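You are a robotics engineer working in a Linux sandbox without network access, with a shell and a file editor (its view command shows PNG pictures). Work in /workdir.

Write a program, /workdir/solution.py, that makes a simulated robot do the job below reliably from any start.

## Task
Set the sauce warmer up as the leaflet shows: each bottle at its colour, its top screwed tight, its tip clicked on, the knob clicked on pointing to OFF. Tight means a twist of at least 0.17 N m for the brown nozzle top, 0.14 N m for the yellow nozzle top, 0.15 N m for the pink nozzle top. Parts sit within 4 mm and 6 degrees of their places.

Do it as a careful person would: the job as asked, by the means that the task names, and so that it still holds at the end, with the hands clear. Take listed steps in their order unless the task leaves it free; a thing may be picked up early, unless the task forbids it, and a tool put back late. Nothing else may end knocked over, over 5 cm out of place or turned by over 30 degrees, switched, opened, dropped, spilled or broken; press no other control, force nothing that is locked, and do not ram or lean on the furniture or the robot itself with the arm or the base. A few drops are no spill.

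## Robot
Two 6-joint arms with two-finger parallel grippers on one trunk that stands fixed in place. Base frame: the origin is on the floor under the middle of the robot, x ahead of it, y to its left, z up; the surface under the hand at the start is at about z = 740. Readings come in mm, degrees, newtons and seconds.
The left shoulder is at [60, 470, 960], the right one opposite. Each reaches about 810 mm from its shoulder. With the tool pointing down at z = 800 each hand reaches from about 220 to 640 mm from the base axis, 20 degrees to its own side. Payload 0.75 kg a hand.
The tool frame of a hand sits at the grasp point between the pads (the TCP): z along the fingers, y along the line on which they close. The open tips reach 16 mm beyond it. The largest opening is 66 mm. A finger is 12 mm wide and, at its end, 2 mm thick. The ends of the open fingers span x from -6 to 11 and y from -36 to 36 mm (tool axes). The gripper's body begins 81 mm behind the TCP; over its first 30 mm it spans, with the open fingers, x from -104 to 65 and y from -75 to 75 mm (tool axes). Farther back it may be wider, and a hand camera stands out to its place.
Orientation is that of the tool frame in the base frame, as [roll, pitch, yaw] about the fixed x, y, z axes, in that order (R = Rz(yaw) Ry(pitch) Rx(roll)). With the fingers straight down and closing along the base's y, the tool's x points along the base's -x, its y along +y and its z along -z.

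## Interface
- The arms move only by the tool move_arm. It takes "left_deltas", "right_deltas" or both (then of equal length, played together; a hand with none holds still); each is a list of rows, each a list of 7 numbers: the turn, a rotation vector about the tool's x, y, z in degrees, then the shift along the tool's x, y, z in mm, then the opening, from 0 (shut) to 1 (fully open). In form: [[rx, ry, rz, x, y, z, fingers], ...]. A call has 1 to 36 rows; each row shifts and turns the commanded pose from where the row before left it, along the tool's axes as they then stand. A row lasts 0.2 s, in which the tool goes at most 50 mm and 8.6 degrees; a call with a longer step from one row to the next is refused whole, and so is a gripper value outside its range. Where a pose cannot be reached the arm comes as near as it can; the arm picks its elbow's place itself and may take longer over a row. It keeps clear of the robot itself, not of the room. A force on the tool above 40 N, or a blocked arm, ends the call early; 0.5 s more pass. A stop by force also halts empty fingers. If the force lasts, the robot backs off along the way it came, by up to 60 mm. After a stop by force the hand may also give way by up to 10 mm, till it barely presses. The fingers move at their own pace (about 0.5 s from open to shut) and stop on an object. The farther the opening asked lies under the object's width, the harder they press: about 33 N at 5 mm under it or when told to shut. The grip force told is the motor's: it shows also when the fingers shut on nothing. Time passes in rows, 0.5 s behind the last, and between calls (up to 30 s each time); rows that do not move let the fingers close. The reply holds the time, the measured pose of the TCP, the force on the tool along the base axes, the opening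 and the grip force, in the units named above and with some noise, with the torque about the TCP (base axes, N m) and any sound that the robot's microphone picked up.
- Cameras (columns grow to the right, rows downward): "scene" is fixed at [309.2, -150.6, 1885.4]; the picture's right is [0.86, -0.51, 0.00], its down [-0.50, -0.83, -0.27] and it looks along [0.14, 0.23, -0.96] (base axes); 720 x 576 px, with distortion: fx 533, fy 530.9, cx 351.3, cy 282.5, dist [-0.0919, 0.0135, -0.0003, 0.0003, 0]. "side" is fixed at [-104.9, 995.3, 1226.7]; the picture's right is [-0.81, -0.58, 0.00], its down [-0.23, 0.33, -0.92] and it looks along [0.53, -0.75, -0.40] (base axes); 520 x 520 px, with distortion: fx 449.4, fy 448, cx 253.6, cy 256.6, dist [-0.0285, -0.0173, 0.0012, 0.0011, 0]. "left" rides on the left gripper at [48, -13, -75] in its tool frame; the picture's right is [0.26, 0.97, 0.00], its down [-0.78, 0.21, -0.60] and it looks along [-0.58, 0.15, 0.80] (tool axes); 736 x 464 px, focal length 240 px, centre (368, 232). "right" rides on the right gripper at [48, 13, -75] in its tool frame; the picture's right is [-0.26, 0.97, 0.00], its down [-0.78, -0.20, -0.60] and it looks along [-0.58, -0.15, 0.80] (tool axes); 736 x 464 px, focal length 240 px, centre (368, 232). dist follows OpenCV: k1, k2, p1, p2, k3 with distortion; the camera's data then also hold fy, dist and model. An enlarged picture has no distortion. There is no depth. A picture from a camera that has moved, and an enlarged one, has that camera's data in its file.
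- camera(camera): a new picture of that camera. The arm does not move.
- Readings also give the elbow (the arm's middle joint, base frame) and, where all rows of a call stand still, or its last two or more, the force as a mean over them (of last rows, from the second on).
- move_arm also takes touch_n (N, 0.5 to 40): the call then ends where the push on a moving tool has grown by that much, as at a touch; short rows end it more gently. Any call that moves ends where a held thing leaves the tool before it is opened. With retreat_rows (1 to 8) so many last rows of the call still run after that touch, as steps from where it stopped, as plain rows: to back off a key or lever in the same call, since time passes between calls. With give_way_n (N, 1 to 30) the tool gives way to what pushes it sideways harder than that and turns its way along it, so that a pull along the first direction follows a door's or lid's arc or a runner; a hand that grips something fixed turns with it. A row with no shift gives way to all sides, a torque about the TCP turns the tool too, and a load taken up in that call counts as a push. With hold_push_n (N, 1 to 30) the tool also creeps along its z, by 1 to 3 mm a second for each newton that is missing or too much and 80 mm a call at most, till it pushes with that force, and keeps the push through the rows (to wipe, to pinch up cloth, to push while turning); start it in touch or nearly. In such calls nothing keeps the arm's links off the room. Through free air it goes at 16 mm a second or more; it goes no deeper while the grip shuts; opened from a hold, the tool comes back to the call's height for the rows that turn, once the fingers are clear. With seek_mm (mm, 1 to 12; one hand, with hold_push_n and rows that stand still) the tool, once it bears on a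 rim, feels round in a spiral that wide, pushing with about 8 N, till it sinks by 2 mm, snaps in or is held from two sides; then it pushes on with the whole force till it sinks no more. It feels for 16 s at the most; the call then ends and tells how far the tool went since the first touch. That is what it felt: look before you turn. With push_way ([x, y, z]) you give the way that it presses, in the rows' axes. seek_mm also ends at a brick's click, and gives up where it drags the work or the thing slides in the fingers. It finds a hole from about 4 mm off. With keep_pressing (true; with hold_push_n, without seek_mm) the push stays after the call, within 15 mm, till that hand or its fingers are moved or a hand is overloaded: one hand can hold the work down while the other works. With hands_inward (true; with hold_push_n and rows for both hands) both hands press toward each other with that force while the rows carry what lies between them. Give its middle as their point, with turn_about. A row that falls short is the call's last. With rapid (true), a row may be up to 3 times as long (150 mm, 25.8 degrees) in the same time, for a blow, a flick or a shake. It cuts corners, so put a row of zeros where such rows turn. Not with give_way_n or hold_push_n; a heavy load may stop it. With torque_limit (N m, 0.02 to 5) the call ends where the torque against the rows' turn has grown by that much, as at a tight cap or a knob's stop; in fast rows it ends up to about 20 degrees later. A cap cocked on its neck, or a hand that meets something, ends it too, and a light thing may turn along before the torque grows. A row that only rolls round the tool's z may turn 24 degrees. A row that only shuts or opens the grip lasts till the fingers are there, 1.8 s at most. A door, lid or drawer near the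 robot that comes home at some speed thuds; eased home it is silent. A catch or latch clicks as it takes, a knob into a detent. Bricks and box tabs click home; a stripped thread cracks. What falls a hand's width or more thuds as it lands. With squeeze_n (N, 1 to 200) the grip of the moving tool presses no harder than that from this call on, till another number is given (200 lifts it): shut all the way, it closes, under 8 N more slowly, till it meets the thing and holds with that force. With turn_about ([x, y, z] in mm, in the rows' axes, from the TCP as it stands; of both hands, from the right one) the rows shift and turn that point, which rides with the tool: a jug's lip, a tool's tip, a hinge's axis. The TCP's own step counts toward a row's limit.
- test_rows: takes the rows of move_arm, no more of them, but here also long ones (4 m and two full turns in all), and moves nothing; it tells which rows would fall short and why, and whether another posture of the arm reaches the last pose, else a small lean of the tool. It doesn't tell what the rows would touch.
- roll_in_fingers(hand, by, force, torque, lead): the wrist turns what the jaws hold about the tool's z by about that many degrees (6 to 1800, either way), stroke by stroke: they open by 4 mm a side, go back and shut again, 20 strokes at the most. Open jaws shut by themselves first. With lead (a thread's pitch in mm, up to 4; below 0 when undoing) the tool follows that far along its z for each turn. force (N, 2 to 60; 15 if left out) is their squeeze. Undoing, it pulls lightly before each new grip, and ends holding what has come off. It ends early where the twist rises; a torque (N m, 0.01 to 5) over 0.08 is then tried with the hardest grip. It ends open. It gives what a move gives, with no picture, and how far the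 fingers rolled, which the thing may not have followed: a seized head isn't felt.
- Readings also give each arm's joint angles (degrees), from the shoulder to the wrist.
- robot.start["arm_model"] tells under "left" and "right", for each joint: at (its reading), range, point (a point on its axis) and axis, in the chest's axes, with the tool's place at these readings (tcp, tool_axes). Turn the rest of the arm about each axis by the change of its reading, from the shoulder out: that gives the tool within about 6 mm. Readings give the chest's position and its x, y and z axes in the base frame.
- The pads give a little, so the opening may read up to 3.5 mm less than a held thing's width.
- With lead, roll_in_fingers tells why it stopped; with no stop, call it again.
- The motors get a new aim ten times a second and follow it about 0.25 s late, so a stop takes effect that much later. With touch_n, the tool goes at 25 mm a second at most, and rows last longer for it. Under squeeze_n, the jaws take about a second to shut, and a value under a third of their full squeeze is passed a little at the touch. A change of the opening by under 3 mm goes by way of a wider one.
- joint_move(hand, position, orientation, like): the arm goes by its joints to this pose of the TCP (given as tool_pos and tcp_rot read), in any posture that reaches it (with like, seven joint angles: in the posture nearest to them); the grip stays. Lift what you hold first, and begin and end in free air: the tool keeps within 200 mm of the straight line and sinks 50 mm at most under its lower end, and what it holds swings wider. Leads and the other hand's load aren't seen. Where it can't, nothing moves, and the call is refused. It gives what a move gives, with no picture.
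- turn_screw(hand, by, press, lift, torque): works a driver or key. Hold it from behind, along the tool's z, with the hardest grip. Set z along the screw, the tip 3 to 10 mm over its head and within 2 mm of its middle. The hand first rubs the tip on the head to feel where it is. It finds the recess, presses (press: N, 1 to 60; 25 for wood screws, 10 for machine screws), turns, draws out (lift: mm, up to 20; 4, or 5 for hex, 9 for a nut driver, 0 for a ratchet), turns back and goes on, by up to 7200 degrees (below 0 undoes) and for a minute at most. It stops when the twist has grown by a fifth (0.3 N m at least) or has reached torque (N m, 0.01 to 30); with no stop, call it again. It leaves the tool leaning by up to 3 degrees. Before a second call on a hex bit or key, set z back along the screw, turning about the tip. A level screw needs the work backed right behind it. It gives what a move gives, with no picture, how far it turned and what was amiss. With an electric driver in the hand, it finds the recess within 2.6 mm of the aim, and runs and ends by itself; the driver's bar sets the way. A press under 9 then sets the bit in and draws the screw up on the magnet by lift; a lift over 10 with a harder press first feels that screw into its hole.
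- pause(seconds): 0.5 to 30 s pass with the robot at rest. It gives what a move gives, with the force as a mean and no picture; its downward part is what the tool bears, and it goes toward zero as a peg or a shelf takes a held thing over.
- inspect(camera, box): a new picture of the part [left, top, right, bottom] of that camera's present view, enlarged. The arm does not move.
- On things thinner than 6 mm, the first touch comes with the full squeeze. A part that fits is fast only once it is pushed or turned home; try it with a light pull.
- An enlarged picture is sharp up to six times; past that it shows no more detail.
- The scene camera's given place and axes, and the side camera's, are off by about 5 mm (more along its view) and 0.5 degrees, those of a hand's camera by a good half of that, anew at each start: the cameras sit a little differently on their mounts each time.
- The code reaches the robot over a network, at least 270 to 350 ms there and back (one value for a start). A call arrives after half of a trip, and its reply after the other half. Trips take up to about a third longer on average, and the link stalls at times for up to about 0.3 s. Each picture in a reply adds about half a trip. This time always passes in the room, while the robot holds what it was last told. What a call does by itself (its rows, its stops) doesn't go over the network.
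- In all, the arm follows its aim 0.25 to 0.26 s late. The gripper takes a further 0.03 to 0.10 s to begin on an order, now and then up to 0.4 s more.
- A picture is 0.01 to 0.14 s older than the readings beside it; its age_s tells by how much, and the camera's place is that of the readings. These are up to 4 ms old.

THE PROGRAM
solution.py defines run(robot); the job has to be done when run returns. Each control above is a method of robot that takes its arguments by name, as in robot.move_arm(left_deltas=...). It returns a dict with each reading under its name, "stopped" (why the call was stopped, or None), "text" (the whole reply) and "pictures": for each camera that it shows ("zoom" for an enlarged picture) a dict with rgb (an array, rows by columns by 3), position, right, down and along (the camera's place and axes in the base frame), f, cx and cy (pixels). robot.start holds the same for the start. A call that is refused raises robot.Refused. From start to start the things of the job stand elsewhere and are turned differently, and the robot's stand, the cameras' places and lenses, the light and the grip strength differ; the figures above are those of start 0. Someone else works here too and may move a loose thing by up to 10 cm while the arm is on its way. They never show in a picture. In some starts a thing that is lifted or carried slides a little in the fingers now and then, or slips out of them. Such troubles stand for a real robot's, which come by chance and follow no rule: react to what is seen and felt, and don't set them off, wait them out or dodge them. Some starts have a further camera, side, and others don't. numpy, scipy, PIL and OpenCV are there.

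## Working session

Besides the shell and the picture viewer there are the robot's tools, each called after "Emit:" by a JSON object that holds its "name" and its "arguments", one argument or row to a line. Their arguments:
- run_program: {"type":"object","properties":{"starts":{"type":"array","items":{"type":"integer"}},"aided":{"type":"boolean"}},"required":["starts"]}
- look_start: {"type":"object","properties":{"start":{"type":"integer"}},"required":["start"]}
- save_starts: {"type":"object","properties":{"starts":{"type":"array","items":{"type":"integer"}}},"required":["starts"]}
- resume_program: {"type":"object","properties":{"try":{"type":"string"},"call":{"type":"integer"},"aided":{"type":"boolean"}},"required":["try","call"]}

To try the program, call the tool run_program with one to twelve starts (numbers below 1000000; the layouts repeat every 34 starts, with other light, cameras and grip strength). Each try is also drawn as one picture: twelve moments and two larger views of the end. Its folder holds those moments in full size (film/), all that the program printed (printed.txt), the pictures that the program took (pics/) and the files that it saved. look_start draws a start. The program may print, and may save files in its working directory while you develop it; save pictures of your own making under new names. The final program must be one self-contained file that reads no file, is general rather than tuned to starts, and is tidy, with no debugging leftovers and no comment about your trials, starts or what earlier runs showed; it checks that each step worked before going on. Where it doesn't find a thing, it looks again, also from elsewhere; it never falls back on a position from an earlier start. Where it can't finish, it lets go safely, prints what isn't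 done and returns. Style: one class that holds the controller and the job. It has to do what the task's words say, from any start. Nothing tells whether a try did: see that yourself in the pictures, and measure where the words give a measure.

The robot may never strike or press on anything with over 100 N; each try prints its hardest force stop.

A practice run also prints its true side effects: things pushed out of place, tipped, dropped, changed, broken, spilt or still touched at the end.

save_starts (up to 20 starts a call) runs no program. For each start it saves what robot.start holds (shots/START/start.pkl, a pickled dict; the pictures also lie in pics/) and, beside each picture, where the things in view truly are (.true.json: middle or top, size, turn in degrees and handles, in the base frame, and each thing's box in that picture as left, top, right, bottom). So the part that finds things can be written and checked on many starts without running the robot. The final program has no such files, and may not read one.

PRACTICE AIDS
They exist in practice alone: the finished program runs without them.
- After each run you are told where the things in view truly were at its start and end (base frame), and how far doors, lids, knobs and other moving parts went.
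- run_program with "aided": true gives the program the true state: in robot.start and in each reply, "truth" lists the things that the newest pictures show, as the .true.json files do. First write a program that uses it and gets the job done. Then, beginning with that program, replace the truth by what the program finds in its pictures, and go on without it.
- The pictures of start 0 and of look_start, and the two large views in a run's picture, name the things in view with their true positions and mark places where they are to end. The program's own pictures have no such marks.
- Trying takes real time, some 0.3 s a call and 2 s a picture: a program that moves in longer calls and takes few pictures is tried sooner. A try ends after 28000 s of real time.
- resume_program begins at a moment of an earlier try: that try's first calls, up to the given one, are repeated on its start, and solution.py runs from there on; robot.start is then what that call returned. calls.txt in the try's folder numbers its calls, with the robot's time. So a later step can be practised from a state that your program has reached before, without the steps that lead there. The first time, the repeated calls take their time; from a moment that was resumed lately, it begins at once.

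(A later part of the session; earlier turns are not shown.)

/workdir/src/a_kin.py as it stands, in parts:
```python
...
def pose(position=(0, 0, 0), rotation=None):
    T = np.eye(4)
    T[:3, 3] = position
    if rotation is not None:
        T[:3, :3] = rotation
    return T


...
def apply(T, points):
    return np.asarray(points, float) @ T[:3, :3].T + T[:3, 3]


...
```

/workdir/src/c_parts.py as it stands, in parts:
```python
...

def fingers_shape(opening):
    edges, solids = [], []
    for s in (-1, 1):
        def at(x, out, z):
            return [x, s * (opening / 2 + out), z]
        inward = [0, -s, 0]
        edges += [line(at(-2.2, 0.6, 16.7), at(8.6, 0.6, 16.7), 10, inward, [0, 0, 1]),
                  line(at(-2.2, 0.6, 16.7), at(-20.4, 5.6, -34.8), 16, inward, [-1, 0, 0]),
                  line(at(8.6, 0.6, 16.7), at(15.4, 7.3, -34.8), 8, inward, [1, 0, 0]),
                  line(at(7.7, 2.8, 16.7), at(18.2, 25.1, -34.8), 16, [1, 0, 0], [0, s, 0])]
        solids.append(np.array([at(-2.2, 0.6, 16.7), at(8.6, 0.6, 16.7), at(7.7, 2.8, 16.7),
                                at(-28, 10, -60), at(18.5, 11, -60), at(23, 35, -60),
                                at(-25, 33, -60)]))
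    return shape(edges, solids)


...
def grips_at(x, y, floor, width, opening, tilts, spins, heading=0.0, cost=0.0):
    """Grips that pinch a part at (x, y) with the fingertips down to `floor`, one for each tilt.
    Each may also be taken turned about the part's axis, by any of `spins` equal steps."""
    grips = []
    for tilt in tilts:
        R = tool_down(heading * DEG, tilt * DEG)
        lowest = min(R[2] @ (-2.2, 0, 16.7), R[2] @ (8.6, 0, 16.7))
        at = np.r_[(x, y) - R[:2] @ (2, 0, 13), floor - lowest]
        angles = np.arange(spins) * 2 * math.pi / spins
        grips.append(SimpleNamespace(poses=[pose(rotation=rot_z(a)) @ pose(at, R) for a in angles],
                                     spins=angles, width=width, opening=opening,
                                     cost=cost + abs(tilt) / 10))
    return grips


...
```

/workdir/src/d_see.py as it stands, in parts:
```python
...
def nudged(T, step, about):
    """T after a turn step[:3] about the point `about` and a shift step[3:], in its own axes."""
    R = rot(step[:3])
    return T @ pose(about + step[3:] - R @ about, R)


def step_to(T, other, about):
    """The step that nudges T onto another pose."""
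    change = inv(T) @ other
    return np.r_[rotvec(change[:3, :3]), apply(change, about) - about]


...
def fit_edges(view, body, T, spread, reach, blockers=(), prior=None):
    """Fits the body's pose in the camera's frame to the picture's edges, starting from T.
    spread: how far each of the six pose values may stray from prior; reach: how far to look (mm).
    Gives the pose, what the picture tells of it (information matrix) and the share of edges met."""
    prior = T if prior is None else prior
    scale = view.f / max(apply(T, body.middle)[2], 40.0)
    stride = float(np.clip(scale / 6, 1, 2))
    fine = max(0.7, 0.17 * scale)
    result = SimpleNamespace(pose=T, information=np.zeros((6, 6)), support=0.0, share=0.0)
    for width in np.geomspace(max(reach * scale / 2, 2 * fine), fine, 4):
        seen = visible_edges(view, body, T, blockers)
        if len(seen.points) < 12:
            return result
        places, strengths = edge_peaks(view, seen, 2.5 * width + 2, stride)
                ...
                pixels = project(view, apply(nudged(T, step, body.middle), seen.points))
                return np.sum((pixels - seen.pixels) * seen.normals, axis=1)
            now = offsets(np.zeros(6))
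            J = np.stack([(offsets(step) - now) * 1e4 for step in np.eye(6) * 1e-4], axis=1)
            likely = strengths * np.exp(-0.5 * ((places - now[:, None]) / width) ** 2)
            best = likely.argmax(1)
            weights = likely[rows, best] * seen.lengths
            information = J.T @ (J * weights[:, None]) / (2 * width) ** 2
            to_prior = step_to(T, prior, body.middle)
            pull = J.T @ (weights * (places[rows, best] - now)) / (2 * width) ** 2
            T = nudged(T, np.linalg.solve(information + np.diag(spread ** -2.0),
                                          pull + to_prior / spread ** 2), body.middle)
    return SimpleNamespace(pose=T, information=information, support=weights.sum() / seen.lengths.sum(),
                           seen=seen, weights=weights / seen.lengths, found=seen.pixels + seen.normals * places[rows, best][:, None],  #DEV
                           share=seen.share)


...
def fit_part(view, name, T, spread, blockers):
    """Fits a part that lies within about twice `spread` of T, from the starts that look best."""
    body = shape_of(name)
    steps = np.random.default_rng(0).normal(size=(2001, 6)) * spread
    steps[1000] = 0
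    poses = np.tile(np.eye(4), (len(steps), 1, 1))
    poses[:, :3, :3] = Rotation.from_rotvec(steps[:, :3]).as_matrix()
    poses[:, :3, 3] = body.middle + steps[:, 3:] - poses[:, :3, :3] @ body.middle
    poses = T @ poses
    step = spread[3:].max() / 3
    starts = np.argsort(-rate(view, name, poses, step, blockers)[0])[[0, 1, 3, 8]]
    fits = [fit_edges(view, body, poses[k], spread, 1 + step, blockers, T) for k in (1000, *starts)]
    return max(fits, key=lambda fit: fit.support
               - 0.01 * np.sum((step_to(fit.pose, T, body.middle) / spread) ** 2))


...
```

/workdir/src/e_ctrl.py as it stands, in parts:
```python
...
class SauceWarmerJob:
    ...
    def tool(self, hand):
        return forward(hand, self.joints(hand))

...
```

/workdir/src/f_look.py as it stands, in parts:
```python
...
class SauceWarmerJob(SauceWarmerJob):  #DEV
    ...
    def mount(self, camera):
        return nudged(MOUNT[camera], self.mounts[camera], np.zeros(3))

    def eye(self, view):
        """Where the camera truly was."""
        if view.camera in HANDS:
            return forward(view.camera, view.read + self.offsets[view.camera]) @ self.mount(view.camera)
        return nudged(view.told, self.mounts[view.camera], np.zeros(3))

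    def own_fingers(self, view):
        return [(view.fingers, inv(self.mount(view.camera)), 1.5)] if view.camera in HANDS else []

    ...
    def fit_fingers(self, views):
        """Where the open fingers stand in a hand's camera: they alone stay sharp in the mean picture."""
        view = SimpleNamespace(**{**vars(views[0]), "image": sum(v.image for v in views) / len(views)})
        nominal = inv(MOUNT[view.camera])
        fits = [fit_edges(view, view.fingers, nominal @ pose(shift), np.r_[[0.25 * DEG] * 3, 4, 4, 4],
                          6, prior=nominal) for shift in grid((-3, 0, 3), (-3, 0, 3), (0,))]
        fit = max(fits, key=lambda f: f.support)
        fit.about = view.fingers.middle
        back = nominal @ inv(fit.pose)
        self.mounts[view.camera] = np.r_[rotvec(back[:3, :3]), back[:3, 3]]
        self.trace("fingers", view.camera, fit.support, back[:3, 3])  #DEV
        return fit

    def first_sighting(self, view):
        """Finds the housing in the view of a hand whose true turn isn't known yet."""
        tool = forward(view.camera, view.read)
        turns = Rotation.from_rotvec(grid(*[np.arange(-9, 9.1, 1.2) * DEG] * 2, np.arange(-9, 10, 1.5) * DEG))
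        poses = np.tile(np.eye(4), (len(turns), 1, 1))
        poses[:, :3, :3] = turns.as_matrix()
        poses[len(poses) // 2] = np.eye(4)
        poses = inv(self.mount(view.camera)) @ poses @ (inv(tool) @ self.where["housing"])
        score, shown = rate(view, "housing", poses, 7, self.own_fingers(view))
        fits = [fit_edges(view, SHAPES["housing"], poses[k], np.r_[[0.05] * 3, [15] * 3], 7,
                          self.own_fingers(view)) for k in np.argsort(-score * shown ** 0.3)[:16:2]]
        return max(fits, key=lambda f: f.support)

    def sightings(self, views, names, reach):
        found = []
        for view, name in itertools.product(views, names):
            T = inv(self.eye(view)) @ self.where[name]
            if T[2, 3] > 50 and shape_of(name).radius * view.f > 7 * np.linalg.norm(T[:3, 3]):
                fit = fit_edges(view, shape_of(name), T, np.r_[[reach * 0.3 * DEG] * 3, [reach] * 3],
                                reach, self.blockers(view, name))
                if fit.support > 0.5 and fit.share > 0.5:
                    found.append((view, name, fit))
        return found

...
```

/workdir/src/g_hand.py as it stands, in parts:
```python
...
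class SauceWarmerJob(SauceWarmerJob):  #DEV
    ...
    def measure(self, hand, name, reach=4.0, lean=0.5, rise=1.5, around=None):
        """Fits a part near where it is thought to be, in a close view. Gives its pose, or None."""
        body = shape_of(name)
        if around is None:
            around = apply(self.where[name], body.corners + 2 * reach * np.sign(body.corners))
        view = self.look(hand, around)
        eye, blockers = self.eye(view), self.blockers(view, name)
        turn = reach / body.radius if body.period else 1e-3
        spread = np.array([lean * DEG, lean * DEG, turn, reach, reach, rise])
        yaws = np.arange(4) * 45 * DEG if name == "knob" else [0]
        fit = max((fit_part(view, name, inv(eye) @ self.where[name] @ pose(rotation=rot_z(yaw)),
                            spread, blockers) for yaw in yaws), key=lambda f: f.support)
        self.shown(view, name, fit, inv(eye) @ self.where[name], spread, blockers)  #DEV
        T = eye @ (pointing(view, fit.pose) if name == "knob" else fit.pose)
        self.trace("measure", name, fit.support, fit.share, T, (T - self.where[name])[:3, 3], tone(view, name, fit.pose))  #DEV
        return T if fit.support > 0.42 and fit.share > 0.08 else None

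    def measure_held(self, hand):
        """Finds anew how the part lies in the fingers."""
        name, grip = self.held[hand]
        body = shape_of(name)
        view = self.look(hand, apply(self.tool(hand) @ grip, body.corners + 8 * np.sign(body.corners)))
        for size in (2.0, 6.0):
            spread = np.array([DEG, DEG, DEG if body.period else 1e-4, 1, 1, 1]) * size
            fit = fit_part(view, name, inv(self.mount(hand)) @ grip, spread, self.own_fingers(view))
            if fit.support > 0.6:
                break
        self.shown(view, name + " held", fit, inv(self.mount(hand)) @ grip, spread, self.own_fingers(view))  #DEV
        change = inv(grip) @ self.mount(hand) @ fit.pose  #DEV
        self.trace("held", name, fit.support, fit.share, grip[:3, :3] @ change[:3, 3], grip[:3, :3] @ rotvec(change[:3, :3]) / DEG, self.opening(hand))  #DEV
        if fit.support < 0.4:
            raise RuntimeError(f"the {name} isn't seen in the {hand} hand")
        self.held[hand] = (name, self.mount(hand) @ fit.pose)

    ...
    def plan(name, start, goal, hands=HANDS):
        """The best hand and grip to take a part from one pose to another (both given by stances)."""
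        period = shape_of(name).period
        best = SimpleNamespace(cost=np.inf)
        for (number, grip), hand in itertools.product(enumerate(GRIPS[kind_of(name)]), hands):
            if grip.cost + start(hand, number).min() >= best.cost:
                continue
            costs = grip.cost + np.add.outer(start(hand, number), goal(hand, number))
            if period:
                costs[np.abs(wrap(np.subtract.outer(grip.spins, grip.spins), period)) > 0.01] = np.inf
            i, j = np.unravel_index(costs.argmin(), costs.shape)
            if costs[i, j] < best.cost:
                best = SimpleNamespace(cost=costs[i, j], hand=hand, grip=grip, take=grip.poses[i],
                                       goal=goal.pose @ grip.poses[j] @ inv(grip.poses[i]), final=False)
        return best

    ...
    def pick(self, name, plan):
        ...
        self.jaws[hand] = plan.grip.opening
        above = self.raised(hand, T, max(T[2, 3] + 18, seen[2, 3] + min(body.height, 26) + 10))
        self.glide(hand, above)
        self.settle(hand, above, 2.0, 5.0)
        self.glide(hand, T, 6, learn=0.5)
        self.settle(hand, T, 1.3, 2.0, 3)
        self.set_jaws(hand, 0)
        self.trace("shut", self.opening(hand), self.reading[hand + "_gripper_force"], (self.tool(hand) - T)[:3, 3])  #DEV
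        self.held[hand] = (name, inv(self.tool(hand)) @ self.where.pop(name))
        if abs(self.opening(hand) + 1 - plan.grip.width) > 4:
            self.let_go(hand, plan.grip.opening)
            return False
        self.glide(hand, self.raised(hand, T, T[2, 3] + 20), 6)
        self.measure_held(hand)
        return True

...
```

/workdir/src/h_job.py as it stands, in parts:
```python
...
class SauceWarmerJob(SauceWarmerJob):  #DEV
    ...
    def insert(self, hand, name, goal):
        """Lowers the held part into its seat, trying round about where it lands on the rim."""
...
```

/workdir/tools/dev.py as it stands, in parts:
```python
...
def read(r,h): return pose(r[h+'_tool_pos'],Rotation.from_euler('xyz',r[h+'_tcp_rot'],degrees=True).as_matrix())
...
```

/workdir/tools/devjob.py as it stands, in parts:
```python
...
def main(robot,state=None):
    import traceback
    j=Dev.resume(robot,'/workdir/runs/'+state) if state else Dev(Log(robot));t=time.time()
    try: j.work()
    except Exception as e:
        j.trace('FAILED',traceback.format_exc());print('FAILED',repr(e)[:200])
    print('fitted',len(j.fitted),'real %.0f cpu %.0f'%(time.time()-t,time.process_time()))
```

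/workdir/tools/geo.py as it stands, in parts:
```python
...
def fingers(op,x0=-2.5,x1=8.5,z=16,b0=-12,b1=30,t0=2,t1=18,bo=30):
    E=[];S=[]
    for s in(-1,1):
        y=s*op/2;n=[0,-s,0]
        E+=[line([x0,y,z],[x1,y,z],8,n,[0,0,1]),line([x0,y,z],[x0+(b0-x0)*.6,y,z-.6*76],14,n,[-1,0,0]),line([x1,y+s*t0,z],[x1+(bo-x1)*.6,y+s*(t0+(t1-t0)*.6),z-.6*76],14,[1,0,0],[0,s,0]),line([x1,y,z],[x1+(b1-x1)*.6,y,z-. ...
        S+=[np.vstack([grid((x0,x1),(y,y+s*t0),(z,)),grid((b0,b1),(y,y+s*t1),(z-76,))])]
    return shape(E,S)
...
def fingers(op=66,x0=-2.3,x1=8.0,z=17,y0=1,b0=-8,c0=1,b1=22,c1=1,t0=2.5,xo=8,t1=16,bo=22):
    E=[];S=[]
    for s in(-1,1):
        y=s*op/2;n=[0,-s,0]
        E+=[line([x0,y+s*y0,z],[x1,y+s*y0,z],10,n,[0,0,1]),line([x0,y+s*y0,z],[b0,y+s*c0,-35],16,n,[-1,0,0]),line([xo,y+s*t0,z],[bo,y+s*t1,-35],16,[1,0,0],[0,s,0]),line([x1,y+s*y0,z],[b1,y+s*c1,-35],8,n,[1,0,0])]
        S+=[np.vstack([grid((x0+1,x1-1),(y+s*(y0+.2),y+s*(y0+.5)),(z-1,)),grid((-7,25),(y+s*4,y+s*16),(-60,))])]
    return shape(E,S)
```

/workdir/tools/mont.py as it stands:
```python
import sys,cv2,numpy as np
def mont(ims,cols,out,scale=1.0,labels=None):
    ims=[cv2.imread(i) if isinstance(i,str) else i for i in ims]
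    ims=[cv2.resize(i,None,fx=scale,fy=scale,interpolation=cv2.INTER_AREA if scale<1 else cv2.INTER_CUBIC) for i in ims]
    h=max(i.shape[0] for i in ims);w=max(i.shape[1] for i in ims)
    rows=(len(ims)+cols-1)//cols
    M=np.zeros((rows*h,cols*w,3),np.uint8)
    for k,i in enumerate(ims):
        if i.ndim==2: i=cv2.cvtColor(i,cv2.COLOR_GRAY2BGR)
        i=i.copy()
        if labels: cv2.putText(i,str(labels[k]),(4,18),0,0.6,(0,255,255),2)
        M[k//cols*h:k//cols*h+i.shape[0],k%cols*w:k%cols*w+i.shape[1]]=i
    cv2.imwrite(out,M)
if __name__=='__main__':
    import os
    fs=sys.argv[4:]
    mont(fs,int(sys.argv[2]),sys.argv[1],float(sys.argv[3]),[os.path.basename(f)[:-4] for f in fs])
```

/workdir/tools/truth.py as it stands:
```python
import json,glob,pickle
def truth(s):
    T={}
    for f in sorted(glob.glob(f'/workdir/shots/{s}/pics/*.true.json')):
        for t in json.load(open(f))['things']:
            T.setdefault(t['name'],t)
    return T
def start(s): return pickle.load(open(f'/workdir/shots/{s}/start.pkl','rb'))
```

```bash
cd /workdir && sed -i 's/best = SimpleNamespace(cost=np.inf)$/best = SimpleNamespace(cost=np.inf, final=False)/' src/g_hand.py && grep -n "cost=np.inf" src/g_hand.py && cat > solution.py <<'E'
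import sys; sys.path.insert(0,'/workdir/tools')
from devjob import *
def run(robot): main(robot)
E
(python3 tools/plancheck.py $(seq 0 16) > /tmp/p1.txt 2>&1 &) ; timeout 560 python3 tools/plancheck.py $(seq 17 33) > /tmp/p2.txt 2>&1; sleep 5; cat /tmp/p1.txt /tmp/p2.txt
```

```text
88:        best = SimpleNamespace(cost=np.inf, final=False)
122:        best = SimpleNamespace(cost=np.inf, final=False)
0 l0/5 l0/1 >r20/5 l40/7 >r0/2 >r8/3 l8/3 >r0/2 l0/2 >r0/2 l5/2 >l0/10 10s
1 l0/5 l0/1 >r6/3 l40/6 >r20/5 l12/4 l30/5 >r0/2 >r30/6 l10/3 l0/2 l24/8 10s
2 l0/5 l0/1 >r6/2 l30/6 r50/8 l0/2 >r0/3 l30/6(8,135) >r0/2 >r0/2 l10/3 r32/8 10s
3 l0/4 l0/1 >r30/5 >r6/3 r30/6 >r0/3 >r0/2 r38/7(12,135) >r38/9 >r0/2 l16/3 r16/8 11s
4 l0/5 l0/1 >r30/6 ybo:NOtake r40/6 l0/2 >r0/2 >r0/3(8,105) >r0/2 >r0/3 >r0/4 l24/9 10s
5 l0/5 l0/1 >r20/5 >r20/5 r30/4 l0/2 >r0/3 r30/6 l38/6 >r0/3 l10/3 r16/8 10s
6 l0/5 l0/1 >r6/3 >r0/2 >r0/3 >r0/2 >r0/3 >r0/4(16,105) >r5/3 >r16/5 l16/4 r32/8 7s
7 l0/5 l0/1 >r40/8 l30/5 r40/7 >r4/3 >r4/3(4,165) >r4/5(30,120) >r0/3 >r10/4 r38/7 r24/10 6s
8 l0/5 l0/1 >r0/2 r40/7 r30/4 l4/2 >r0/3 r30/7(16,90) bti:NOtake l22/4 l38/6 r16/7 5s
9 l0/5 l0/1 >r30/6 l12/3 >r12/4 l0/2 l22/4 >r0/3 l0/1 l0/1 >r22/4 l24/9 5s
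10 l0/5 l0/1 >r0/2 r30/5 r20/4 l12/3 >r0/3(8,135) r16/5(30,105) >r0/2 >r0/4 pti:NOtake r24/8 4s
11 l16/7 l0/1 >r0/2 >r50/10 l30/8 l0/2 l8/2 >r22/5(0,120) >r22/4 l38/6 pti:NOtake l24/8 5s
12 l0/5 l0/1 >r30/7 l30/6 >r12/3 l0/4 l22/5 l38/6 l0/2 >r0/2 l0/2 l8/9 9s
13 l0/5 l0/1 >r30/5 >r60/10 >r40/9 l30/5 >r4/3 >r0/3(8,105) >r0/2 l16/3 l10/3 l24/11 4s
14 l0/5 l0/1 >r30/7 >r30/5 >r6/3 l12/3 l30/5 >r0/3(12,105) l5/2 l5/3 l16/3 l24/11 6s
15 l0/5 l0/1 >r20/4 >r40/8 >r20/5 >r30/6 >r0/3(4,150) >r0/4(22,120) >r0/3 >r0/3 l16/3 l24/9 8s
16 l0/4 l0/1 >r6/2 l30/5 >r20/4 l16/3 >r0/2 >r0/3 l16/3 >r22/4 >r30/7 l24/8 6s
17 l0/5 l0/1 >r50/12 l40/7 >r6/3 l16/3 l4/2 >r0/3 >r0/2 l38/5 l0/2 >r0/9 9s
18 l0/5 l0/1 >r0/2 >r6/2 r40/5 l8/3 >r0/3 r30/6(12,135) l10/3 l38/7 pti:NOtake r16/7 10s
19 l0/5 l0/1 >r30/6 l40/6 >r0/2 l8/2(8,135) >r0/2 >r0/2 l16/4 >r0/2 >r0/3 l16/7 7s
20 l0/5 l0/1 >r0/2 l40/7 >r30/6 l0/2 l22/4 >r0/3(4,165) l38/6 >r10/4 l22/3 l24/9 6s
21 l0/5 l0/1 >r20/4 l30/6 >r20/5 l0/2 l22/4 >r0/2 l0/2 l10/2 >r0/2 l24/8 8s
22 l0/5 l0/1 >r12/4 l40/7 >r12/3 l0/2 l38/6 >r0/3 l0/1 l16/3 >r0/2 l24/9 4s
23 l0/6 l0/1 >r0/2 >r6/3 r40/5 l30/7 l12/3 r38/7(12,135) bti:? >r22/6 l16/3 r16/9 9s
24 l0/5 l0/1 >r40/6 l30/5 >r20/4 l16/3 l22/4 >r0/3 l38/5 l0/8 l0/3 l16/10 8s
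25 l16/6 l0/1 >r0/3 l40/7 >r20/4 l0/2 l12/3 >r0/3 l0/2 >r0/2 >r0/3 l24/8 6s
26 l8/6 l0/1 >r30/7 l40/7 >r20/4 >r12/4 l8/2 >r0/3 l30/5 >r0/3 l30/4 l24/10 9s
27 l0/4 l0/1 >r20/4 l12/2 >r30/6 l38/5 >r0/3 >r0/3 l30/5 l5/2 >r16/5 l24/8 9s
28 l0/4 l0/1 >r0/2 >r0/2 r40/5 l38/6 >r0/3 r38/7(16,120) >r0/3 l5/2 r30/6 r16/7 6s
29 l0/5 l0/1 >r30/6 l30/5 >r20/4 l8/3 l30/5 >r0/3 >r0/2 >r0/2 l0/2 l24/11 10s
30 l8/6 l0/1 >r0/2 >r20/5 >r0/4 l38/6 >r0/3(8,105) >r0/5(22,90) >r30/6 l16/3 >r30/8 r38/11 6s
31 l0/4 l0/1 >r0/2 >r12/4 r30/5 l4/2 >r0/3 r30/7(12,105) bti:NOtake l38/6 pti:NOtake >l0/9 9s
32 l0/5 l0/1 >r6/3 l40/8 >r50/9 l12/4 l38/6 l38/6 l0/1 >r16/4 l5/2 l24/8 3s
33 l0/5 l0/1 >r12/3 >r12/3 >r6/4 >r0/3 >r0/3 >r0/4(12,120) >r0/2 l30/6 l16/4 >r0/10 9s
```

Emit:
{"name": "run_program", "arguments": {
  "starts": [0,21]
}}

```text
start 0: the program ran to its end; ended at 280 s after 139 calls; force stops 0; side effects: sw pan is still touched; picture: runs/017_start0/film.png
truly, at the start (base frame, mm): warmer housing middle [480.0, 181.0, 788.0], turned -91.0 degrees; water pan middle [602.0, 556.0, 782.0], turned -104.0 degrees; bottle plate middle [396.0, 563.0, 757.0], turned -94.0 degrees; brown squeeze bottle middle [605.0, -130.0, 814.0], turned 21.0 degrees; yellow squeeze bottle middle [568.0, -42.0, 814.0], turned 8.0 degrees; pink squeeze bottle middle [497.0, -132.0, 814.0], turned -178.0 degrees; brown nozzle top middle [483.0, -60.0, 761.0], turned -94.0 degrees; brown tip cap middle [259.0, -49.0, 749.0], turned 19.0 degrees; yellow nozzle top middle [367.0, -36.0, 761.0], turned 70.0 degrees; yellow tip cap middle [407.0, -311.0, 749.0], turned -104.0 degrees; pink nozzle top middle [505.0, -207.0, 761.0], turned -98.0 degrees; pink tip cap middle [347.0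, 275.0, 749.0], turned 74.0 degrees; thermostat knob middle [337.0, 138.0, 753.0], turned 79.0 degrees; leaflet middle [721.0, 179.0, 873.0], turned -90.0 degrees
truly, at the end (base frame, mm): warmer housing middle [480.0, 181.0, 788.0], turned -91.0 degrees; water pan middle [502.0, 221.0, 876.0], turned 89.0 degrees; bottle plate middle [396.0, 563.0, 757.0], turned -94.0 degrees; brown squeeze bottle middle [605.0, -130.0, 814.0], turned 21.0 degrees; yellow squeeze bottle middle [568.0, -42.0, 814.0], turned 8.0 degrees; pink squeeze bottle middle [497.0, -132.0, 814.0], turned -178.0 degrees; brown nozzle top middle [483.0, -60.0, 761.0], turned -94.0 degrees; brown tip cap middle [259.0, -49.0, 749.0], turned 19.0 degrees; yellow nozzle top middle [367.0, -36.0, 761.0], turned 70.0 degrees; yellow tip cap middle [407.0, -311.0, 749.0], turned -104.0 degrees; pink nozzle top middle [505.0, -207.0, 761.0], turned -98.0 degrees; pink tip cap middle [347.0, 275.0, 749.0], turned 74.0 degrees; thermostat knob middle [337.0, 138.0, 753.0], turned 79.0 degrees; leaflet middle [721.0, 179.0, 873.0], turned -90.0 degrees
FAILED RuntimeError("the pan doesn't go in")
fitted 0 real 219 cpu 29

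start 21: the program ran to its end; ended at 166 s after 71 calls; force stops 0; side effects: none; picture: runs/017_start21/film.png
truly, at the start (base frame, mm): warmer housing middle [496.0, 221.0, 788.0], turned -94.0 degrees; water pan middle [573.0, 574.0, 782.0], turned 78.0 degrees; bottle plate middle [380.0, 565.0, 757.0], turned -111.0 degrees; brown squeeze bottle middle [626.0, -211.0, 814.0], turned -60.0 degrees; yellow squeeze bottle middle [528.0, -36.0, 814.0], turned -143.0 degrees; pink squeeze bottle middle [607.0, -119.0, 814.0], turned 75.0 degrees; brown nozzle top middle [381.0, 19.0, 761.0], turned 67.0 degrees; brown tip cap middle [256.0, 196.0, 749.0], turned -37.0 degrees; yellow nozzle top middle [396.0, -97.0, 761.0], turned 61.0 degrees; yellow tip cap middle [295.0, -84.0, 749.0], turned 130.0 degrees; pink nozzle top middle [354.0, -296.0, 761.0], turned 178.0 degrees; pink tip cap middle [505.0, -186.0, 749.0], turned -27.0 degrees; thermostat knob middle [296.0, 96.0, 753.0], turned -9.0 degrees; leaflet middle [693.0, 194.0, 873.0], turned -90.0 degrees
truly, at the end (base frame, mm): warmer housing middle [497.0, 221.0, 788.0], turned -94.0 degrees; water pan middle [507.0, 260.0, 835.0], turned -94.0 degrees; bottle plate middle [380.0, 565.0, 757.0], turned -111.0 degrees; brown squeeze bottle middle [626.0, -211.0, 814.0], turned -60.0 degrees; yellow squeeze bottle middle [528.0, -36.0, 814.0], turned -143.0 degrees; pink squeeze bottle middle [607.0, -119.0, 814.0], turned 75.0 degrees; brown nozzle top middle [381.0, 19.0, 761.0], turned 67.0 degrees; brown tip cap middle [256.0, 196.0, 749.0], turned -37.0 degrees; yellow nozzle top middle [396.0, -97.0, 761.0], turned 61.0 degrees; yellow tip cap middle [295.0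, -84.0, 749.0], turned 130.0 degrees; pink nozzle top middle [354.0, -296.0, 761.0], turned 178.0 degrees; pink tip cap middle [505.0, -186.0, 749.0], turned -27.0 degrees; thermostat knob middle [296.0, 96.0, 753.0], turned -9.0 degrees; leaflet middle [693.0, 194.0, 873.0], turned -90.0 degrees
FAILED RuntimeError("the pan isn't seen in its place")
fitted 0 real 127 cpu 27
```

```bash
cd /workdir && grep -v "search\|NOTE out" runs/017_start0/trace.txt | sed -n 8,60p | cut -c1-220; echo; grep -v "search" runs/017_start21/trace.txt | sed -n 8,60p | cut -c1-220; ls runs/017_start0/fits runs/017_start21/fits | grep jpg
```

```text
  38   78.9 labels [4.5 0.0 0.0 0.1 8.0 0.0 0.0 0.0 6.9] {'brown': -1, 'yellow': 0, 'pink': 1}
  38   78.9 SAVED survey
  40  106.5 measure housing 0.82 0.61 <480.4 180.0 740.2 y-90.7 t0.1> [-0.41 -0.17 0.20] [0.50 0.00 0.00]
  40  106.5 plan pan 4.79 left True <2.0 45.8 82.7 y180.0 t0.0> <486.7 212.4 760.1 y-90.7 t0.0>
  42  112.7 measure pan 0.67 0.55 <604.0 554.9 740.7 y75.9 t0.1> [0.44 -0.87 0.66] [0.00 0.00 0.00]
  43  115.3 settle [-0.37 -1.15 -1.12] [0.00 -0.07 0.16]
  44  117.3 settle [0.26 0.36 0.09] [0.01 -0.06 0.10]
  45  119.0 shut 2.60 33.20 [-0.07 -0.16 -0.69]
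  47  121.1 held pan 0.74 0.35 [0.0 4.2 1.4] [-2.7 0.1 0.1] 2.60
  50  131.2 held pan 0.71 0.29 [0.1 4.9 -1.6] [-9.0 0.1 0.2] 2.60
  51  134.2 settle [0.0 -0.4 4.0] [-0.34 -0.15 -0.05]
  52  135.7 settle [-1.29 -0.73 -0.74] [-0.13 0.13 0.23]
  53  137.2 settle [-1.30 -0.73 -1.14] [-0.12 0.17 0.23]
  54  138.6 settle [0.51 0.27 -0.54] [0.04 -0.32 0.22]
  56  141.9 held pan 0.69 0.28 [-0.3 -13.6 5.8] [7.8 -0.4 -0.6] 2.60
  56  141.9 probe sunk 4.3 of 14 off [-11.7  -1.5] <541.1 209.3 889.3 y89.6 t11.1> F [25.7 -12.1 4.5] Mz -0.044 op 2.60 32.50
  58  146.3 settle [4.0 2.1 6.2] [-0.52 -0.92 -0.04]
  59  147.8 settle [3.4 2.2 5.4] [-0.42 -0.70 -0.06]
  60  149.2 settle [-0.7 -2.6 0.3] [-0.22 0.01 -0.13]
  61  150.7 settle [-0.9 -0.3 3.8] [0.13 -0.16 -0.09]
  62  152.2 settle [0.17 0.62 0.42] [-0.12 -0.01 0.07]
  64  155.5 held pan 0.65 0.31 [0.1 0.8 1.9] [-0.11 0.08 -0.03] 2.60
  64  155.5 probe sunk 1.2 of 14 off [ 5.5 -1.8] <545.7 208.6 907.7 y89.0 t2.6> F [1.2 -0.8 17.3] Mz -0.051 op 2.60 32.90
  66  159.5 settle [-1.9 0.9 -0.4] [0.17 0.61 0.25]
  67  160.9 settle [0.84 -0.57 -0.55] [-0.25 -0.16 0.07]
  68  162.4 settle [-0.7 -0.2 -1.7] [0.32 0.08 -0.34]
  70  165.7 held pan 0.69 0.31 [0.33 1.23 -1.45] [0.18 0.47 0.11] 2.60
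  70  165.7 probe sunk 0.3 of 14 off [3.6 0.3] <543.1 210.9 907.6 y89.2 t3.1> F [7.2 -3.4 19.1] Mz -0.067 op 2.60 33.90
  72  169.0 settle [1.9 -0.4 0.6] [-0.15 0.06 0.03]
  73  170.5 settle [-0.14 0.49 1.06] [0.12 0.59 -0.01]
  75  173.5 held pan 0.63 0.31 [0.1 -1.9 0.8] [0.06 0.12 -0.24] 2.60
  75  173.5 probe sunk 0.2 of 14 off [ 1.2 -3.1] <542.3 208.0 908.0 y89.0 t2.9> F [-5.3 2.2 16.3] Mz -0.007 op 2.60 32.70
  77  177.4 settle [-1.5 1.1 2.7] [-0.14 -0.41 0.16]
  78  178.9 settle [-1.3 -0.3 2.5] [-0.27 -0.71 -0.06]
  79  180.4 settle [-0.8 -0.6 2.7] [-0.35 -0.86 -0.06]
  80  181.9 settle [-0.9 -0.5 3.0] [-0.34 -0.84 -0.06]
  81  183.4 settle [-0.2 0.4 -2.3] [-0.17 -0.00 0.12]
  83  186.9 held pan 0.62 0.31 [0.3 1.6 -0.9] [-0.08 0.46 0.71] 2.60
  83  186.9 probe sunk 0.9 of 14 off [7.  0.6] <545.7 210.9 907.6 y88.8 t2.4> F [12.1 -5.9 19.1] Mz -0.037 op 2.60 32.80
  85  190.6 settle [-0.31 0.27 -1.03] [0.14 0.03 0.02]
  87  193.8 held pan 0.64 0.31 [0.32 0.19 -0.13] [-0.02 0.43 -0.27] 2.60
  87  193.8 probe sunk 0.4 of 14 off [ 0.5 -1.5] <539.7 210.3 907.6 y89.7 t3.1> F [12.6 -6.1 20.0] Mz -0.018 op 2.60 33.40
  89  197.4 settle [2.1 -0.4 0.1] [-0.08 -0.05 0.22]
  90  198.9 settle [-0.99 0.86 0.05] [0.42 0.76 0.01]
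  91  200.4 settle [-0.58 0.55 0.25] [0.33 0.60 -0.08]
  92  202.0 settle [-0.08 0.35 0.65] [0.26 0.45 -0.07]
  94  205.0 held pan 0.62 0.31 [0.40 -0.22 -0.28] [0.09 0.56 -0.07] 2.60
  94  205.0 probe sunk -0.1 of 14 off [ 4.4 -1.8] <543.9 210.2 907.7 y89.4 t3.5> F [-7.5 3.5 14.7] Mz -0.055 op 2.60 33.30
  96  208.9 settle [0.7 -2.1 -0.2] [0.01 0.07 -0.24]
  97  210.4 settle [0.7 -1.8 -0.7] [0.04 0.10 -0.01]
  98  211.9 settle [-0.07 -0.40 -0.97] [0.26 0.49 0.05]
 100  215.2 held pan 0.67 0.31 [0.35 0.55 0.25] [-0.23 0.47 0.15] 2.60
 100  215.2 probe sunk 0.2 of 14 off [4.5 1. ] <542.8 213.4 907.6 y89.4 t3.5> F [12.2 -5.2 20.1] Mz 0.014 op 2.60 32.80

  38   78.0 labels [3.1 0.0 0.0 0.1 4.9 0.0 0.0 0.0 5.2] {'brown': -1, 'yellow': 0, 'pink': 1}
  38   78.0 SAVED survey
  40  105.2 measure housing 0.78 0.64 <491.4 224.3 740.2 y-92.9 t0.1> [-0.66 0.01 0.25] [0.40 0.07 0.00]
  40  105.2 plan pan 4.79 left True <2.0 45.8 82.7 y180.0 t0.0> <499.0 256.1 760.3 y-92.9 t0.0>
  42  111.4 measure pan 0.66 0.55 <566.9 579.5 739.8 y78.6 t0.1> [0.83 1.00 -0.21] [0.00 0.00 0.00]
  43  114.0 settle [0.80 -0.18 -1.11] [-0.02 0.19 0.13]
  44  116.0 settle [0.89 -0.29 -0.48] [-0.01 0.13 0.02]
  45  117.6 shut 2.70 27.10 [-1.29 0.18 -0.40]
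  47  119.7 held pan 0.77 0.40 [-0.1 5.8 -0.1] [-2.7 -0.1 0.1] 2.70
  50  129.8 held pan 0.75 0.40 [-0.2 -1.5 1.0] [1.11 -0.28 -0.31] 2.70
  51  132.2 settle [0.4 0.2 4.3] [-0.29 -0.39 0.21]
  52  133.7 settle [0.6 0.3 4.0] [-0.19 -0.39 -0.02]
  53  135.1 settle [0.2 1.0 1.5] [0.08 -0.04 -0.03]
  54  136.6 settle [1.2 -0.6 2.0] [-0.23 -0.22 -0.03]
  55  138.1 settle [0.3 -0.4 1.5] [0.08 -0.02 -0.05]
  57  141.1 held pan 0.50 0.35 [5.3 6.7 -4.9] [-8.3 8.0 -1.2] 2.70
  57  141.1 probe sunk -8.9 of 14 off [7.5 5.6] <544.3 252.3 888.0 y87.1 t1.6> F [5.4 -3.5 4.6] Mz -0.047 op 2.70 27.00
  59  145.7 settle [-0.2 -3.3 3.7] [-0.76 0.01 -0.45]
  60  147.1 settle [-0.4 -2.2 2.3] [-0.44 -0.08 -0.23]
  61  148.6 settle [-1.30 0.16 0.80] [0.29 0.27 0.19]
  62  150.0 settle [-0.38 -0.42 0.48] [0.01 -0.05 -0.22]
  64  153.2 held pan 0.66 0.40 [1.5 2.5 -2.0] [-1.2 2.7 1.2] 3.40
  64  153.2 probe sunk 7.2 of 14 off [ 4.4 -1.8] <549.1 252.6 880.5 y86.9 t12.0> F [7.2 -4.6 5.2] Mz -0.201 op 3.40 26.70
  65  157.5 home [ 3.9 -7.7 36.8] <555.5 248.7 865.5 y87.9 t14.8> F [-8.0 2.6 31.8] Mz -0.241 op 2.90 27.90
  71  165.8 measure pan 0.40 0.56 <498.5 257.3 758.1 y-93.0 t0.7> [-0.5 1.1 -2.2] [0.00 0.00 0.00]
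  71  165.8 FAILED Traceback (most recent call last):
  File "/workdir/tools/devjob.py", line 56, in main
    try: j.work()
         ~~~~~~^^
  File "/workdir/src/h_job.py", line 191, in work
    self.fit(name)
    ~~~~~~~~^^^^^^
  File "/workdir/src/h_job.py", line 177, in fit
    self.check_seated(hand, name, self.seat(name))
    ~~~~~~~~~~~~~~~~~^^^^^^^^^^^^^^^^^^^^^^^^^^^^^
  File "/workdir/src/h_job.py", line 139, in check_seated
    raise RuntimeError(f"the {name} isn't seen in its place")
RuntimeError: the pan isn't seen in its place

0040_housing.jpg
0042_pan.jpg
0047_pan_held.jpg
0050_pan_held.jpg
0056_pan_held.jpg
0064_pan_held.jpg
0070_pan_held.jpg
0075_pan_held.jpg
0083_pan_held.jpg
0087_pan_held.jpg
0094_pan_held.jpg
0100_pan_held.jpg
0109_pan_held.jpg
0118_pan_held.jpg
0122_pan_held.jpg
0130_pan_held.jpg
0138_pan_held.jpg
0040_housing.jpg
0042_pan.jpg
0047_pan_held.jpg
0050_pan_held.jpg
0057_pan_held.jpg
0064_pan_held.jpg
0071_pan.jpg
```

```bash
cd /workdir && python3 tools/mont.py view/m.png 3 0.75 runs/017_start0/fits/00{42,47,50,56,64}*.jpg runs/017_start21/fits/00{47,50,57,64}*.jpg
```

```text
(no output)
```

View /workdir/view/m.png

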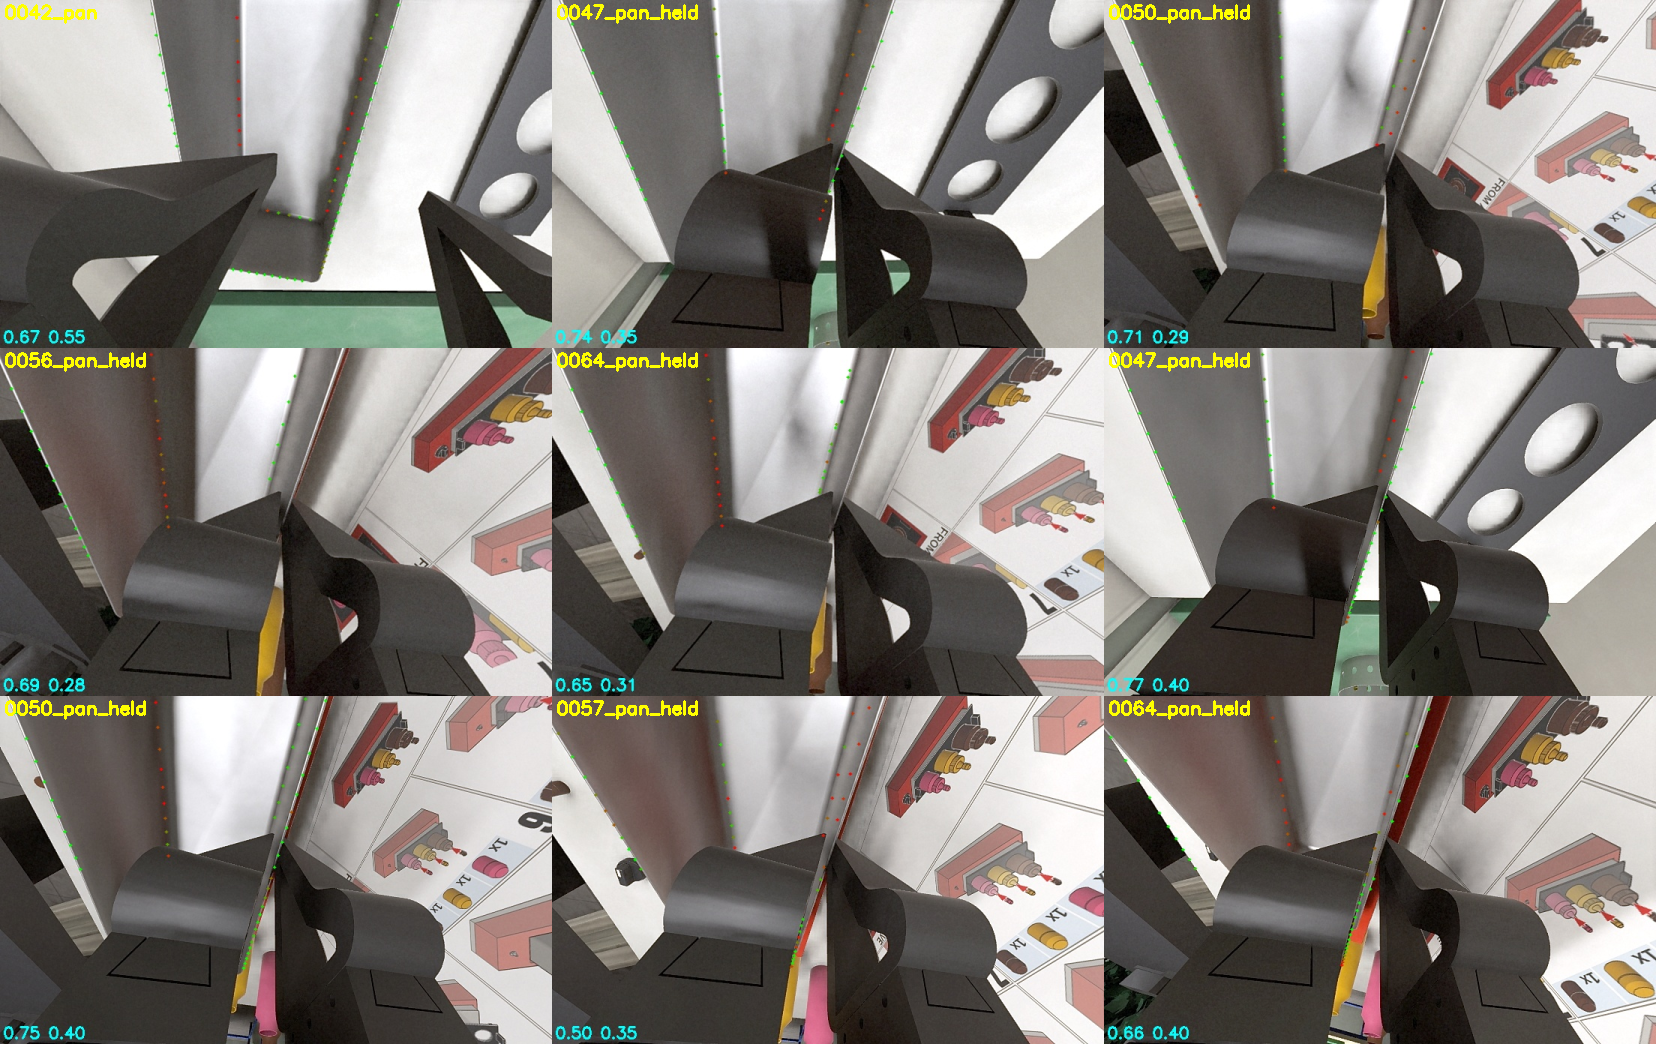

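```bash
cd /workdir && python3 - <<'E'
import re
def sub(f,a,b,n=1):
    s=open(f).read(); assert s.count(a)>=1,(f,a); open(f,'w').write(s.replace(a,b) if n==0 else s.replace(a,b,n))
f='src/d_see.py'
sub(f,'''    spread: how far each of the six pose values may stray from prior; reach: how far to look (mm).
''','''    spread: six likely steps away from prior, as columns; reach: how far to look (mm).
''')
sub(f,'''    prior = T if prior is None else prior
''','''    prior, stiffness = T if prior is None else prior, np.linalg.inv(spread @ spread.T)
''')
sub(f,'''            to_prior = step_to(T, prior, body.middle)
            pull = J.T @ (weights * (places[rows, best] - now)) / (2 * width) ** 2
            T = nudged(T, np.linalg.solve(information + np.diag(spread ** -2.0),
                                          pull + to_prior / spread ** 2), body.middle)
''','''            pull = J.T @ (weights * (places[rows, best] - now)) / (2 * width) ** 2
            pull += stiffness @ step_to(T, prior, body.middle)
            T = nudged(T, np.linalg.solve(information + stiffness, pull), body.middle)
''')
sub(f,'''normal(size=(2001, 6)) * spread
''','''normal(size=(2001, 6)) @ spread.T
''')
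sub(f,'''    step = spread[3:].max() / 3
''','''    step = np.abs(spread[3:]).max() / 3
''')
sub(f,'''    return max(fits, key=lambda fit: fit.support
               - 0.01 * np.sum((step_to(fit.pose, T, body.middle) / spread) ** 2))
''','''    return max(fits, key=lambda fit: fit.support
               - 0.01 * np.sum(np.linalg.solve(spread, step_to(T, fit.pose, body.middle)) ** 2))
''')
f='src/f_look.py'
sub(f,'''np.r_[[0.25 * DEG] * 3, 4, 4, 4],
                          6, prior=nominal)''','''np.diag([0.25 * DEG] * 3 + [4] * 3),
                          6, prior=nominal)''')
sub(f,'np.r_[[0.05] * 3, [15] * 3], 7,','np.diag([0.05] * 3 + [15] * 3), 7,')
sub(f,'np.r_[[reach * 0.3 * DEG] * 3, [reach] * 3],','np.diag([0.3 * DEG] * 3 + [1] * 3) * reach,')
f='src/g_hand.py'
sub(f,'spread = np.array([lean * DEG, lean * DEG, turn, reach, reach, rise])','spread = np.diag([lean * DEG, lean * DEG, turn, reach, reach, rise])')
sub(f,'''        """Finds anew how the part lies in the fingers."""''','''        """Finds anew how the part lies in the fingers, where it can only slide and swivel."""''')
sub(f,'''        for size in (2.0, 6.0):
            spread = np.array([DEG, DEG, DEG if body.period else 1e-4, 1, 1, 1]) * size
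            fit = fit_part(view, name, inv(self.mount(hand)) @ grip, spread, self.own_fingers(view))
            if fit.support > 0.6:
                break
''','''        moves = np.array([step_to(grip, nudged(np.eye(4), step, PADS) @ grip, body.middle) * 1e3
                          for step in np.eye(6) / 1e3]).T
        fit = None
        for slide in (1.5, 7.0):
            spread = moves * [1.5 * DEG, slide * DEG, (3 if name == "knob" else 0.5) * DEG, slide, 0.5, slide]
            other = fit_part(view, name, inv(self.mount(hand)) @ grip, spread, self.own_fingers(view))
            fit = other if not fit or other.support > fit.support + 0.12 else fit
            if fit.support > 0.72:
                break
''')
sub(f,'''        self.held[hand] = (name, inv(self.tool(hand)) @ self.where.pop(name))
''','''        self.held[hand] = (name, pose((inv(self.tool(hand)) @ T)[:3, 3] * (1, 0, 1)) @ inv(plan.take))
        del self.where[name]
''')
sub(f,'grip[:3, :3] @ change[:3, 3], grip','apply(self.mount(hand) @ fit.pose @ inv(grip), PADS) - PADS, grip')
f='src/c_parts.py'
sub(f,'''

def fingers_shape''','''PADS = np.array([2.0, 0.0, 13.0])


def fingers_shape''')
sub(f,'R[:2] @ (2, 0, 13)','R[:2] @ PADS')
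E
cat > tools/sub.py <<'E'
def sub(f,a,b):
    f='/workdir/src/'+[x for x in __import__('os').listdir('/workdir/src') if x.startswith(f+'_')][0] if len(f)==1 else f
    s=open(f).read(); assert s.count(a)==1,(f,s.count(a),a); open(f,'w').write(s.replace(a,b))
E
sed -n '/^MOUNT/,/^def fingers/p' src/c_parts.py
```

```text
MOUNT = {"left": pose([48, -12.7, -75], rot(np.radians([-31.146, -23.976, 72.432]))),
         "right": pose([48, 12.7, -75], rot(np.radians([-25.673, -33.356, 100.788])))}
PADS = np.array([2.0, 0.0, 13.0])


def fingers_shape(opening):
```

Emit:
{"name": "run_program", "arguments": {
  "starts": [0,21]
}}

```text
start 0: the program ran to its end; ended at 625 s after 309 calls; force stops 0; side effects: sw choc top is still touched; picture: runs/018_start0/film.png
truly, at the start (base frame, mm): warmer housing middle [480.0, 181.0, 788.0], turned -91.0 degrees; water pan middle [602.0, 556.0, 782.0], turned -104.0 degrees; bottle plate middle [396.0, 563.0, 757.0], turned -94.0 degrees; brown squeeze bottle middle [605.0, -130.0, 814.0], turned 21.0 degrees; yellow squeeze bottle middle [568.0, -42.0, 814.0], turned 8.0 degrees; pink squeeze bottle middle [497.0, -132.0, 814.0], turned -178.0 degrees; brown nozzle top middle [483.0, -60.0, 761.0], turned -94.0 degrees; brown tip cap middle [259.0, -49.0, 749.0], turned 19.0 degrees; yellow nozzle top middle [367.0, -36.0, 761.0], turned 70.0 degrees; yellow tip cap middle [407.0, -311.0, 749.0], turned -104.0 degrees; pink nozzle top middle [505.0, -207.0, 761.0], turned -98.0 degrees; pink tip cap middle [347.0, 275.0, 749.0], turned 74.0 degrees; thermostat knob middle [337.0, 138.0, 753.0], turned 79.0 degrees; leaflet middle [721.0, 179.0, 873.0], turned -90.0 degrees
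truly, at the end (base frame, mm): warmer housing middle [480.0, 181.0, 788.0], turned -91.0 degrees; water pan middle [487.0, 212.0, 802.0], turned 89.0 degrees; bottle plate middle [488.0, 211.0, 851.0], turned -91.0 degrees; brown squeeze bottle middle [490.0, 282.0, 839.0], turned 22.0 degrees; yellow squeeze bottle middle [489.0, 211.0, 838.0], turned 80.0 degrees; pink squeeze bottle middle [488.0, 140.0, 839.0], turned 166.0 degrees; brown nozzle top middle [492.0, 286.0, 939.0], turned -94.0 degrees; brown tip cap middle [259.0, -49.0, 749.0], turned 19.0 degrees; yellow nozzle top middle [367.0, -36.0, 761.0], turned 70.0 degrees; yellow tip cap middle [407.0, -311.0, 749.0], turned -104.0 degrees; pink nozzle top middle [505.0, -207.0, 761.0], turned -98.0 degrees; pink tip cap middle [347.0, 275.0, 749.0], turned 74.0 degrees; thermostat knob middle [337.0, 138.0, 753.0], turned 79.0 degrees; leaflet middle [721.0, 179.0, 873.0], turned -90.0 degrees
FAILED RuntimeError("the brown top doesn't go in")
fitted 5 real 468 cpu 41

start 21: the program ran to its end; ended at 458 s after 217 calls; force stops 0; side effects: none; picture: runs/018_start21/film.png
truly, at the start (base frame, mm): warmer housing middle [496.0, 221.0, 788.0], turned -94.0 degrees; water pan middle [573.0, 574.0, 782.0], turned 78.0 degrees; bottle plate middle [380.0, 565.0, 757.0], turned -111.0 degrees; brown squeeze bottle middle [626.0, -211.0, 814.0], turned -60.0 degrees; yellow squeeze bottle middle [528.0, -36.0, 814.0], turned -143.0 degrees; pink squeeze bottle middle [607.0, -119.0, 814.0], turned 75.0 degrees; brown nozzle top middle [381.0, 19.0, 761.0], turned 67.0 degrees; brown tip cap middle [256.0, 196.0, 749.0], turned -37.0 degrees; yellow nozzle top middle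 [396.0, -97.0, 761.0], turned 61.0 degrees; yellow tip cap middle [295.0, -84.0, 749.0], turned 130.0 degrees; pink nozzle top middle [354.0, -296.0, 761.0], turned 178.0 degrees; pink tip cap middle [505.0, -186.0, 749.0], turned -27.0 degrees; thermostat knob middle [296.0, 96.0, 753.0], turned -9.0 degrees; leaflet middle [693.0, 194.0, 873.0], turned -90.0 degrees
truly, at the end (base frame, mm): warmer housing middle [496.0, 221.0, 788.0], turned -94.0 degrees; water pan middle [504.0, 253.0, 802.0], turned -94.0 degrees; bottle plate middle [505.0, 253.0, 851.0], turned -94.0 degrees; brown squeeze bottle middle [511.0, 324.0, 838.0], turned -78.0 degrees; yellow squeeze bottle middle [506.0, 254.0, 839.0], turned -71.0 degrees; pink squeeze bottle middle [501.0, 182.0, 838.0], turned 72.0 degrees; brown nozzle top middle [521.0, 324.0, 927.0], turned 135.0 degrees; brown tip cap middle [256.0, 196.0, 749.0], turned -37.0 degrees; yellow nozzle top middle [396.0, -97.0, 761.0], turned 61.0 degrees; yellow tip cap middle [295.0, -84.0, 749.0], turned 130.0 degrees; pink nozzle top middle [354.0, -296.0, 761.0], turned 178.0 degrees; pink tip cap middle [505.0, -186.0, 749.0], turned -27.0 degrees; thermostat knob middle [296.0, 96.0, 753.0], turned -9.0 degrees; leaflet middle [693.0, 194.0, 873.0], turned -90.0 degrees
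FAILED RuntimeError("the brown top isn't seen in its place")
fitted 5 real 330 cpu 37
```

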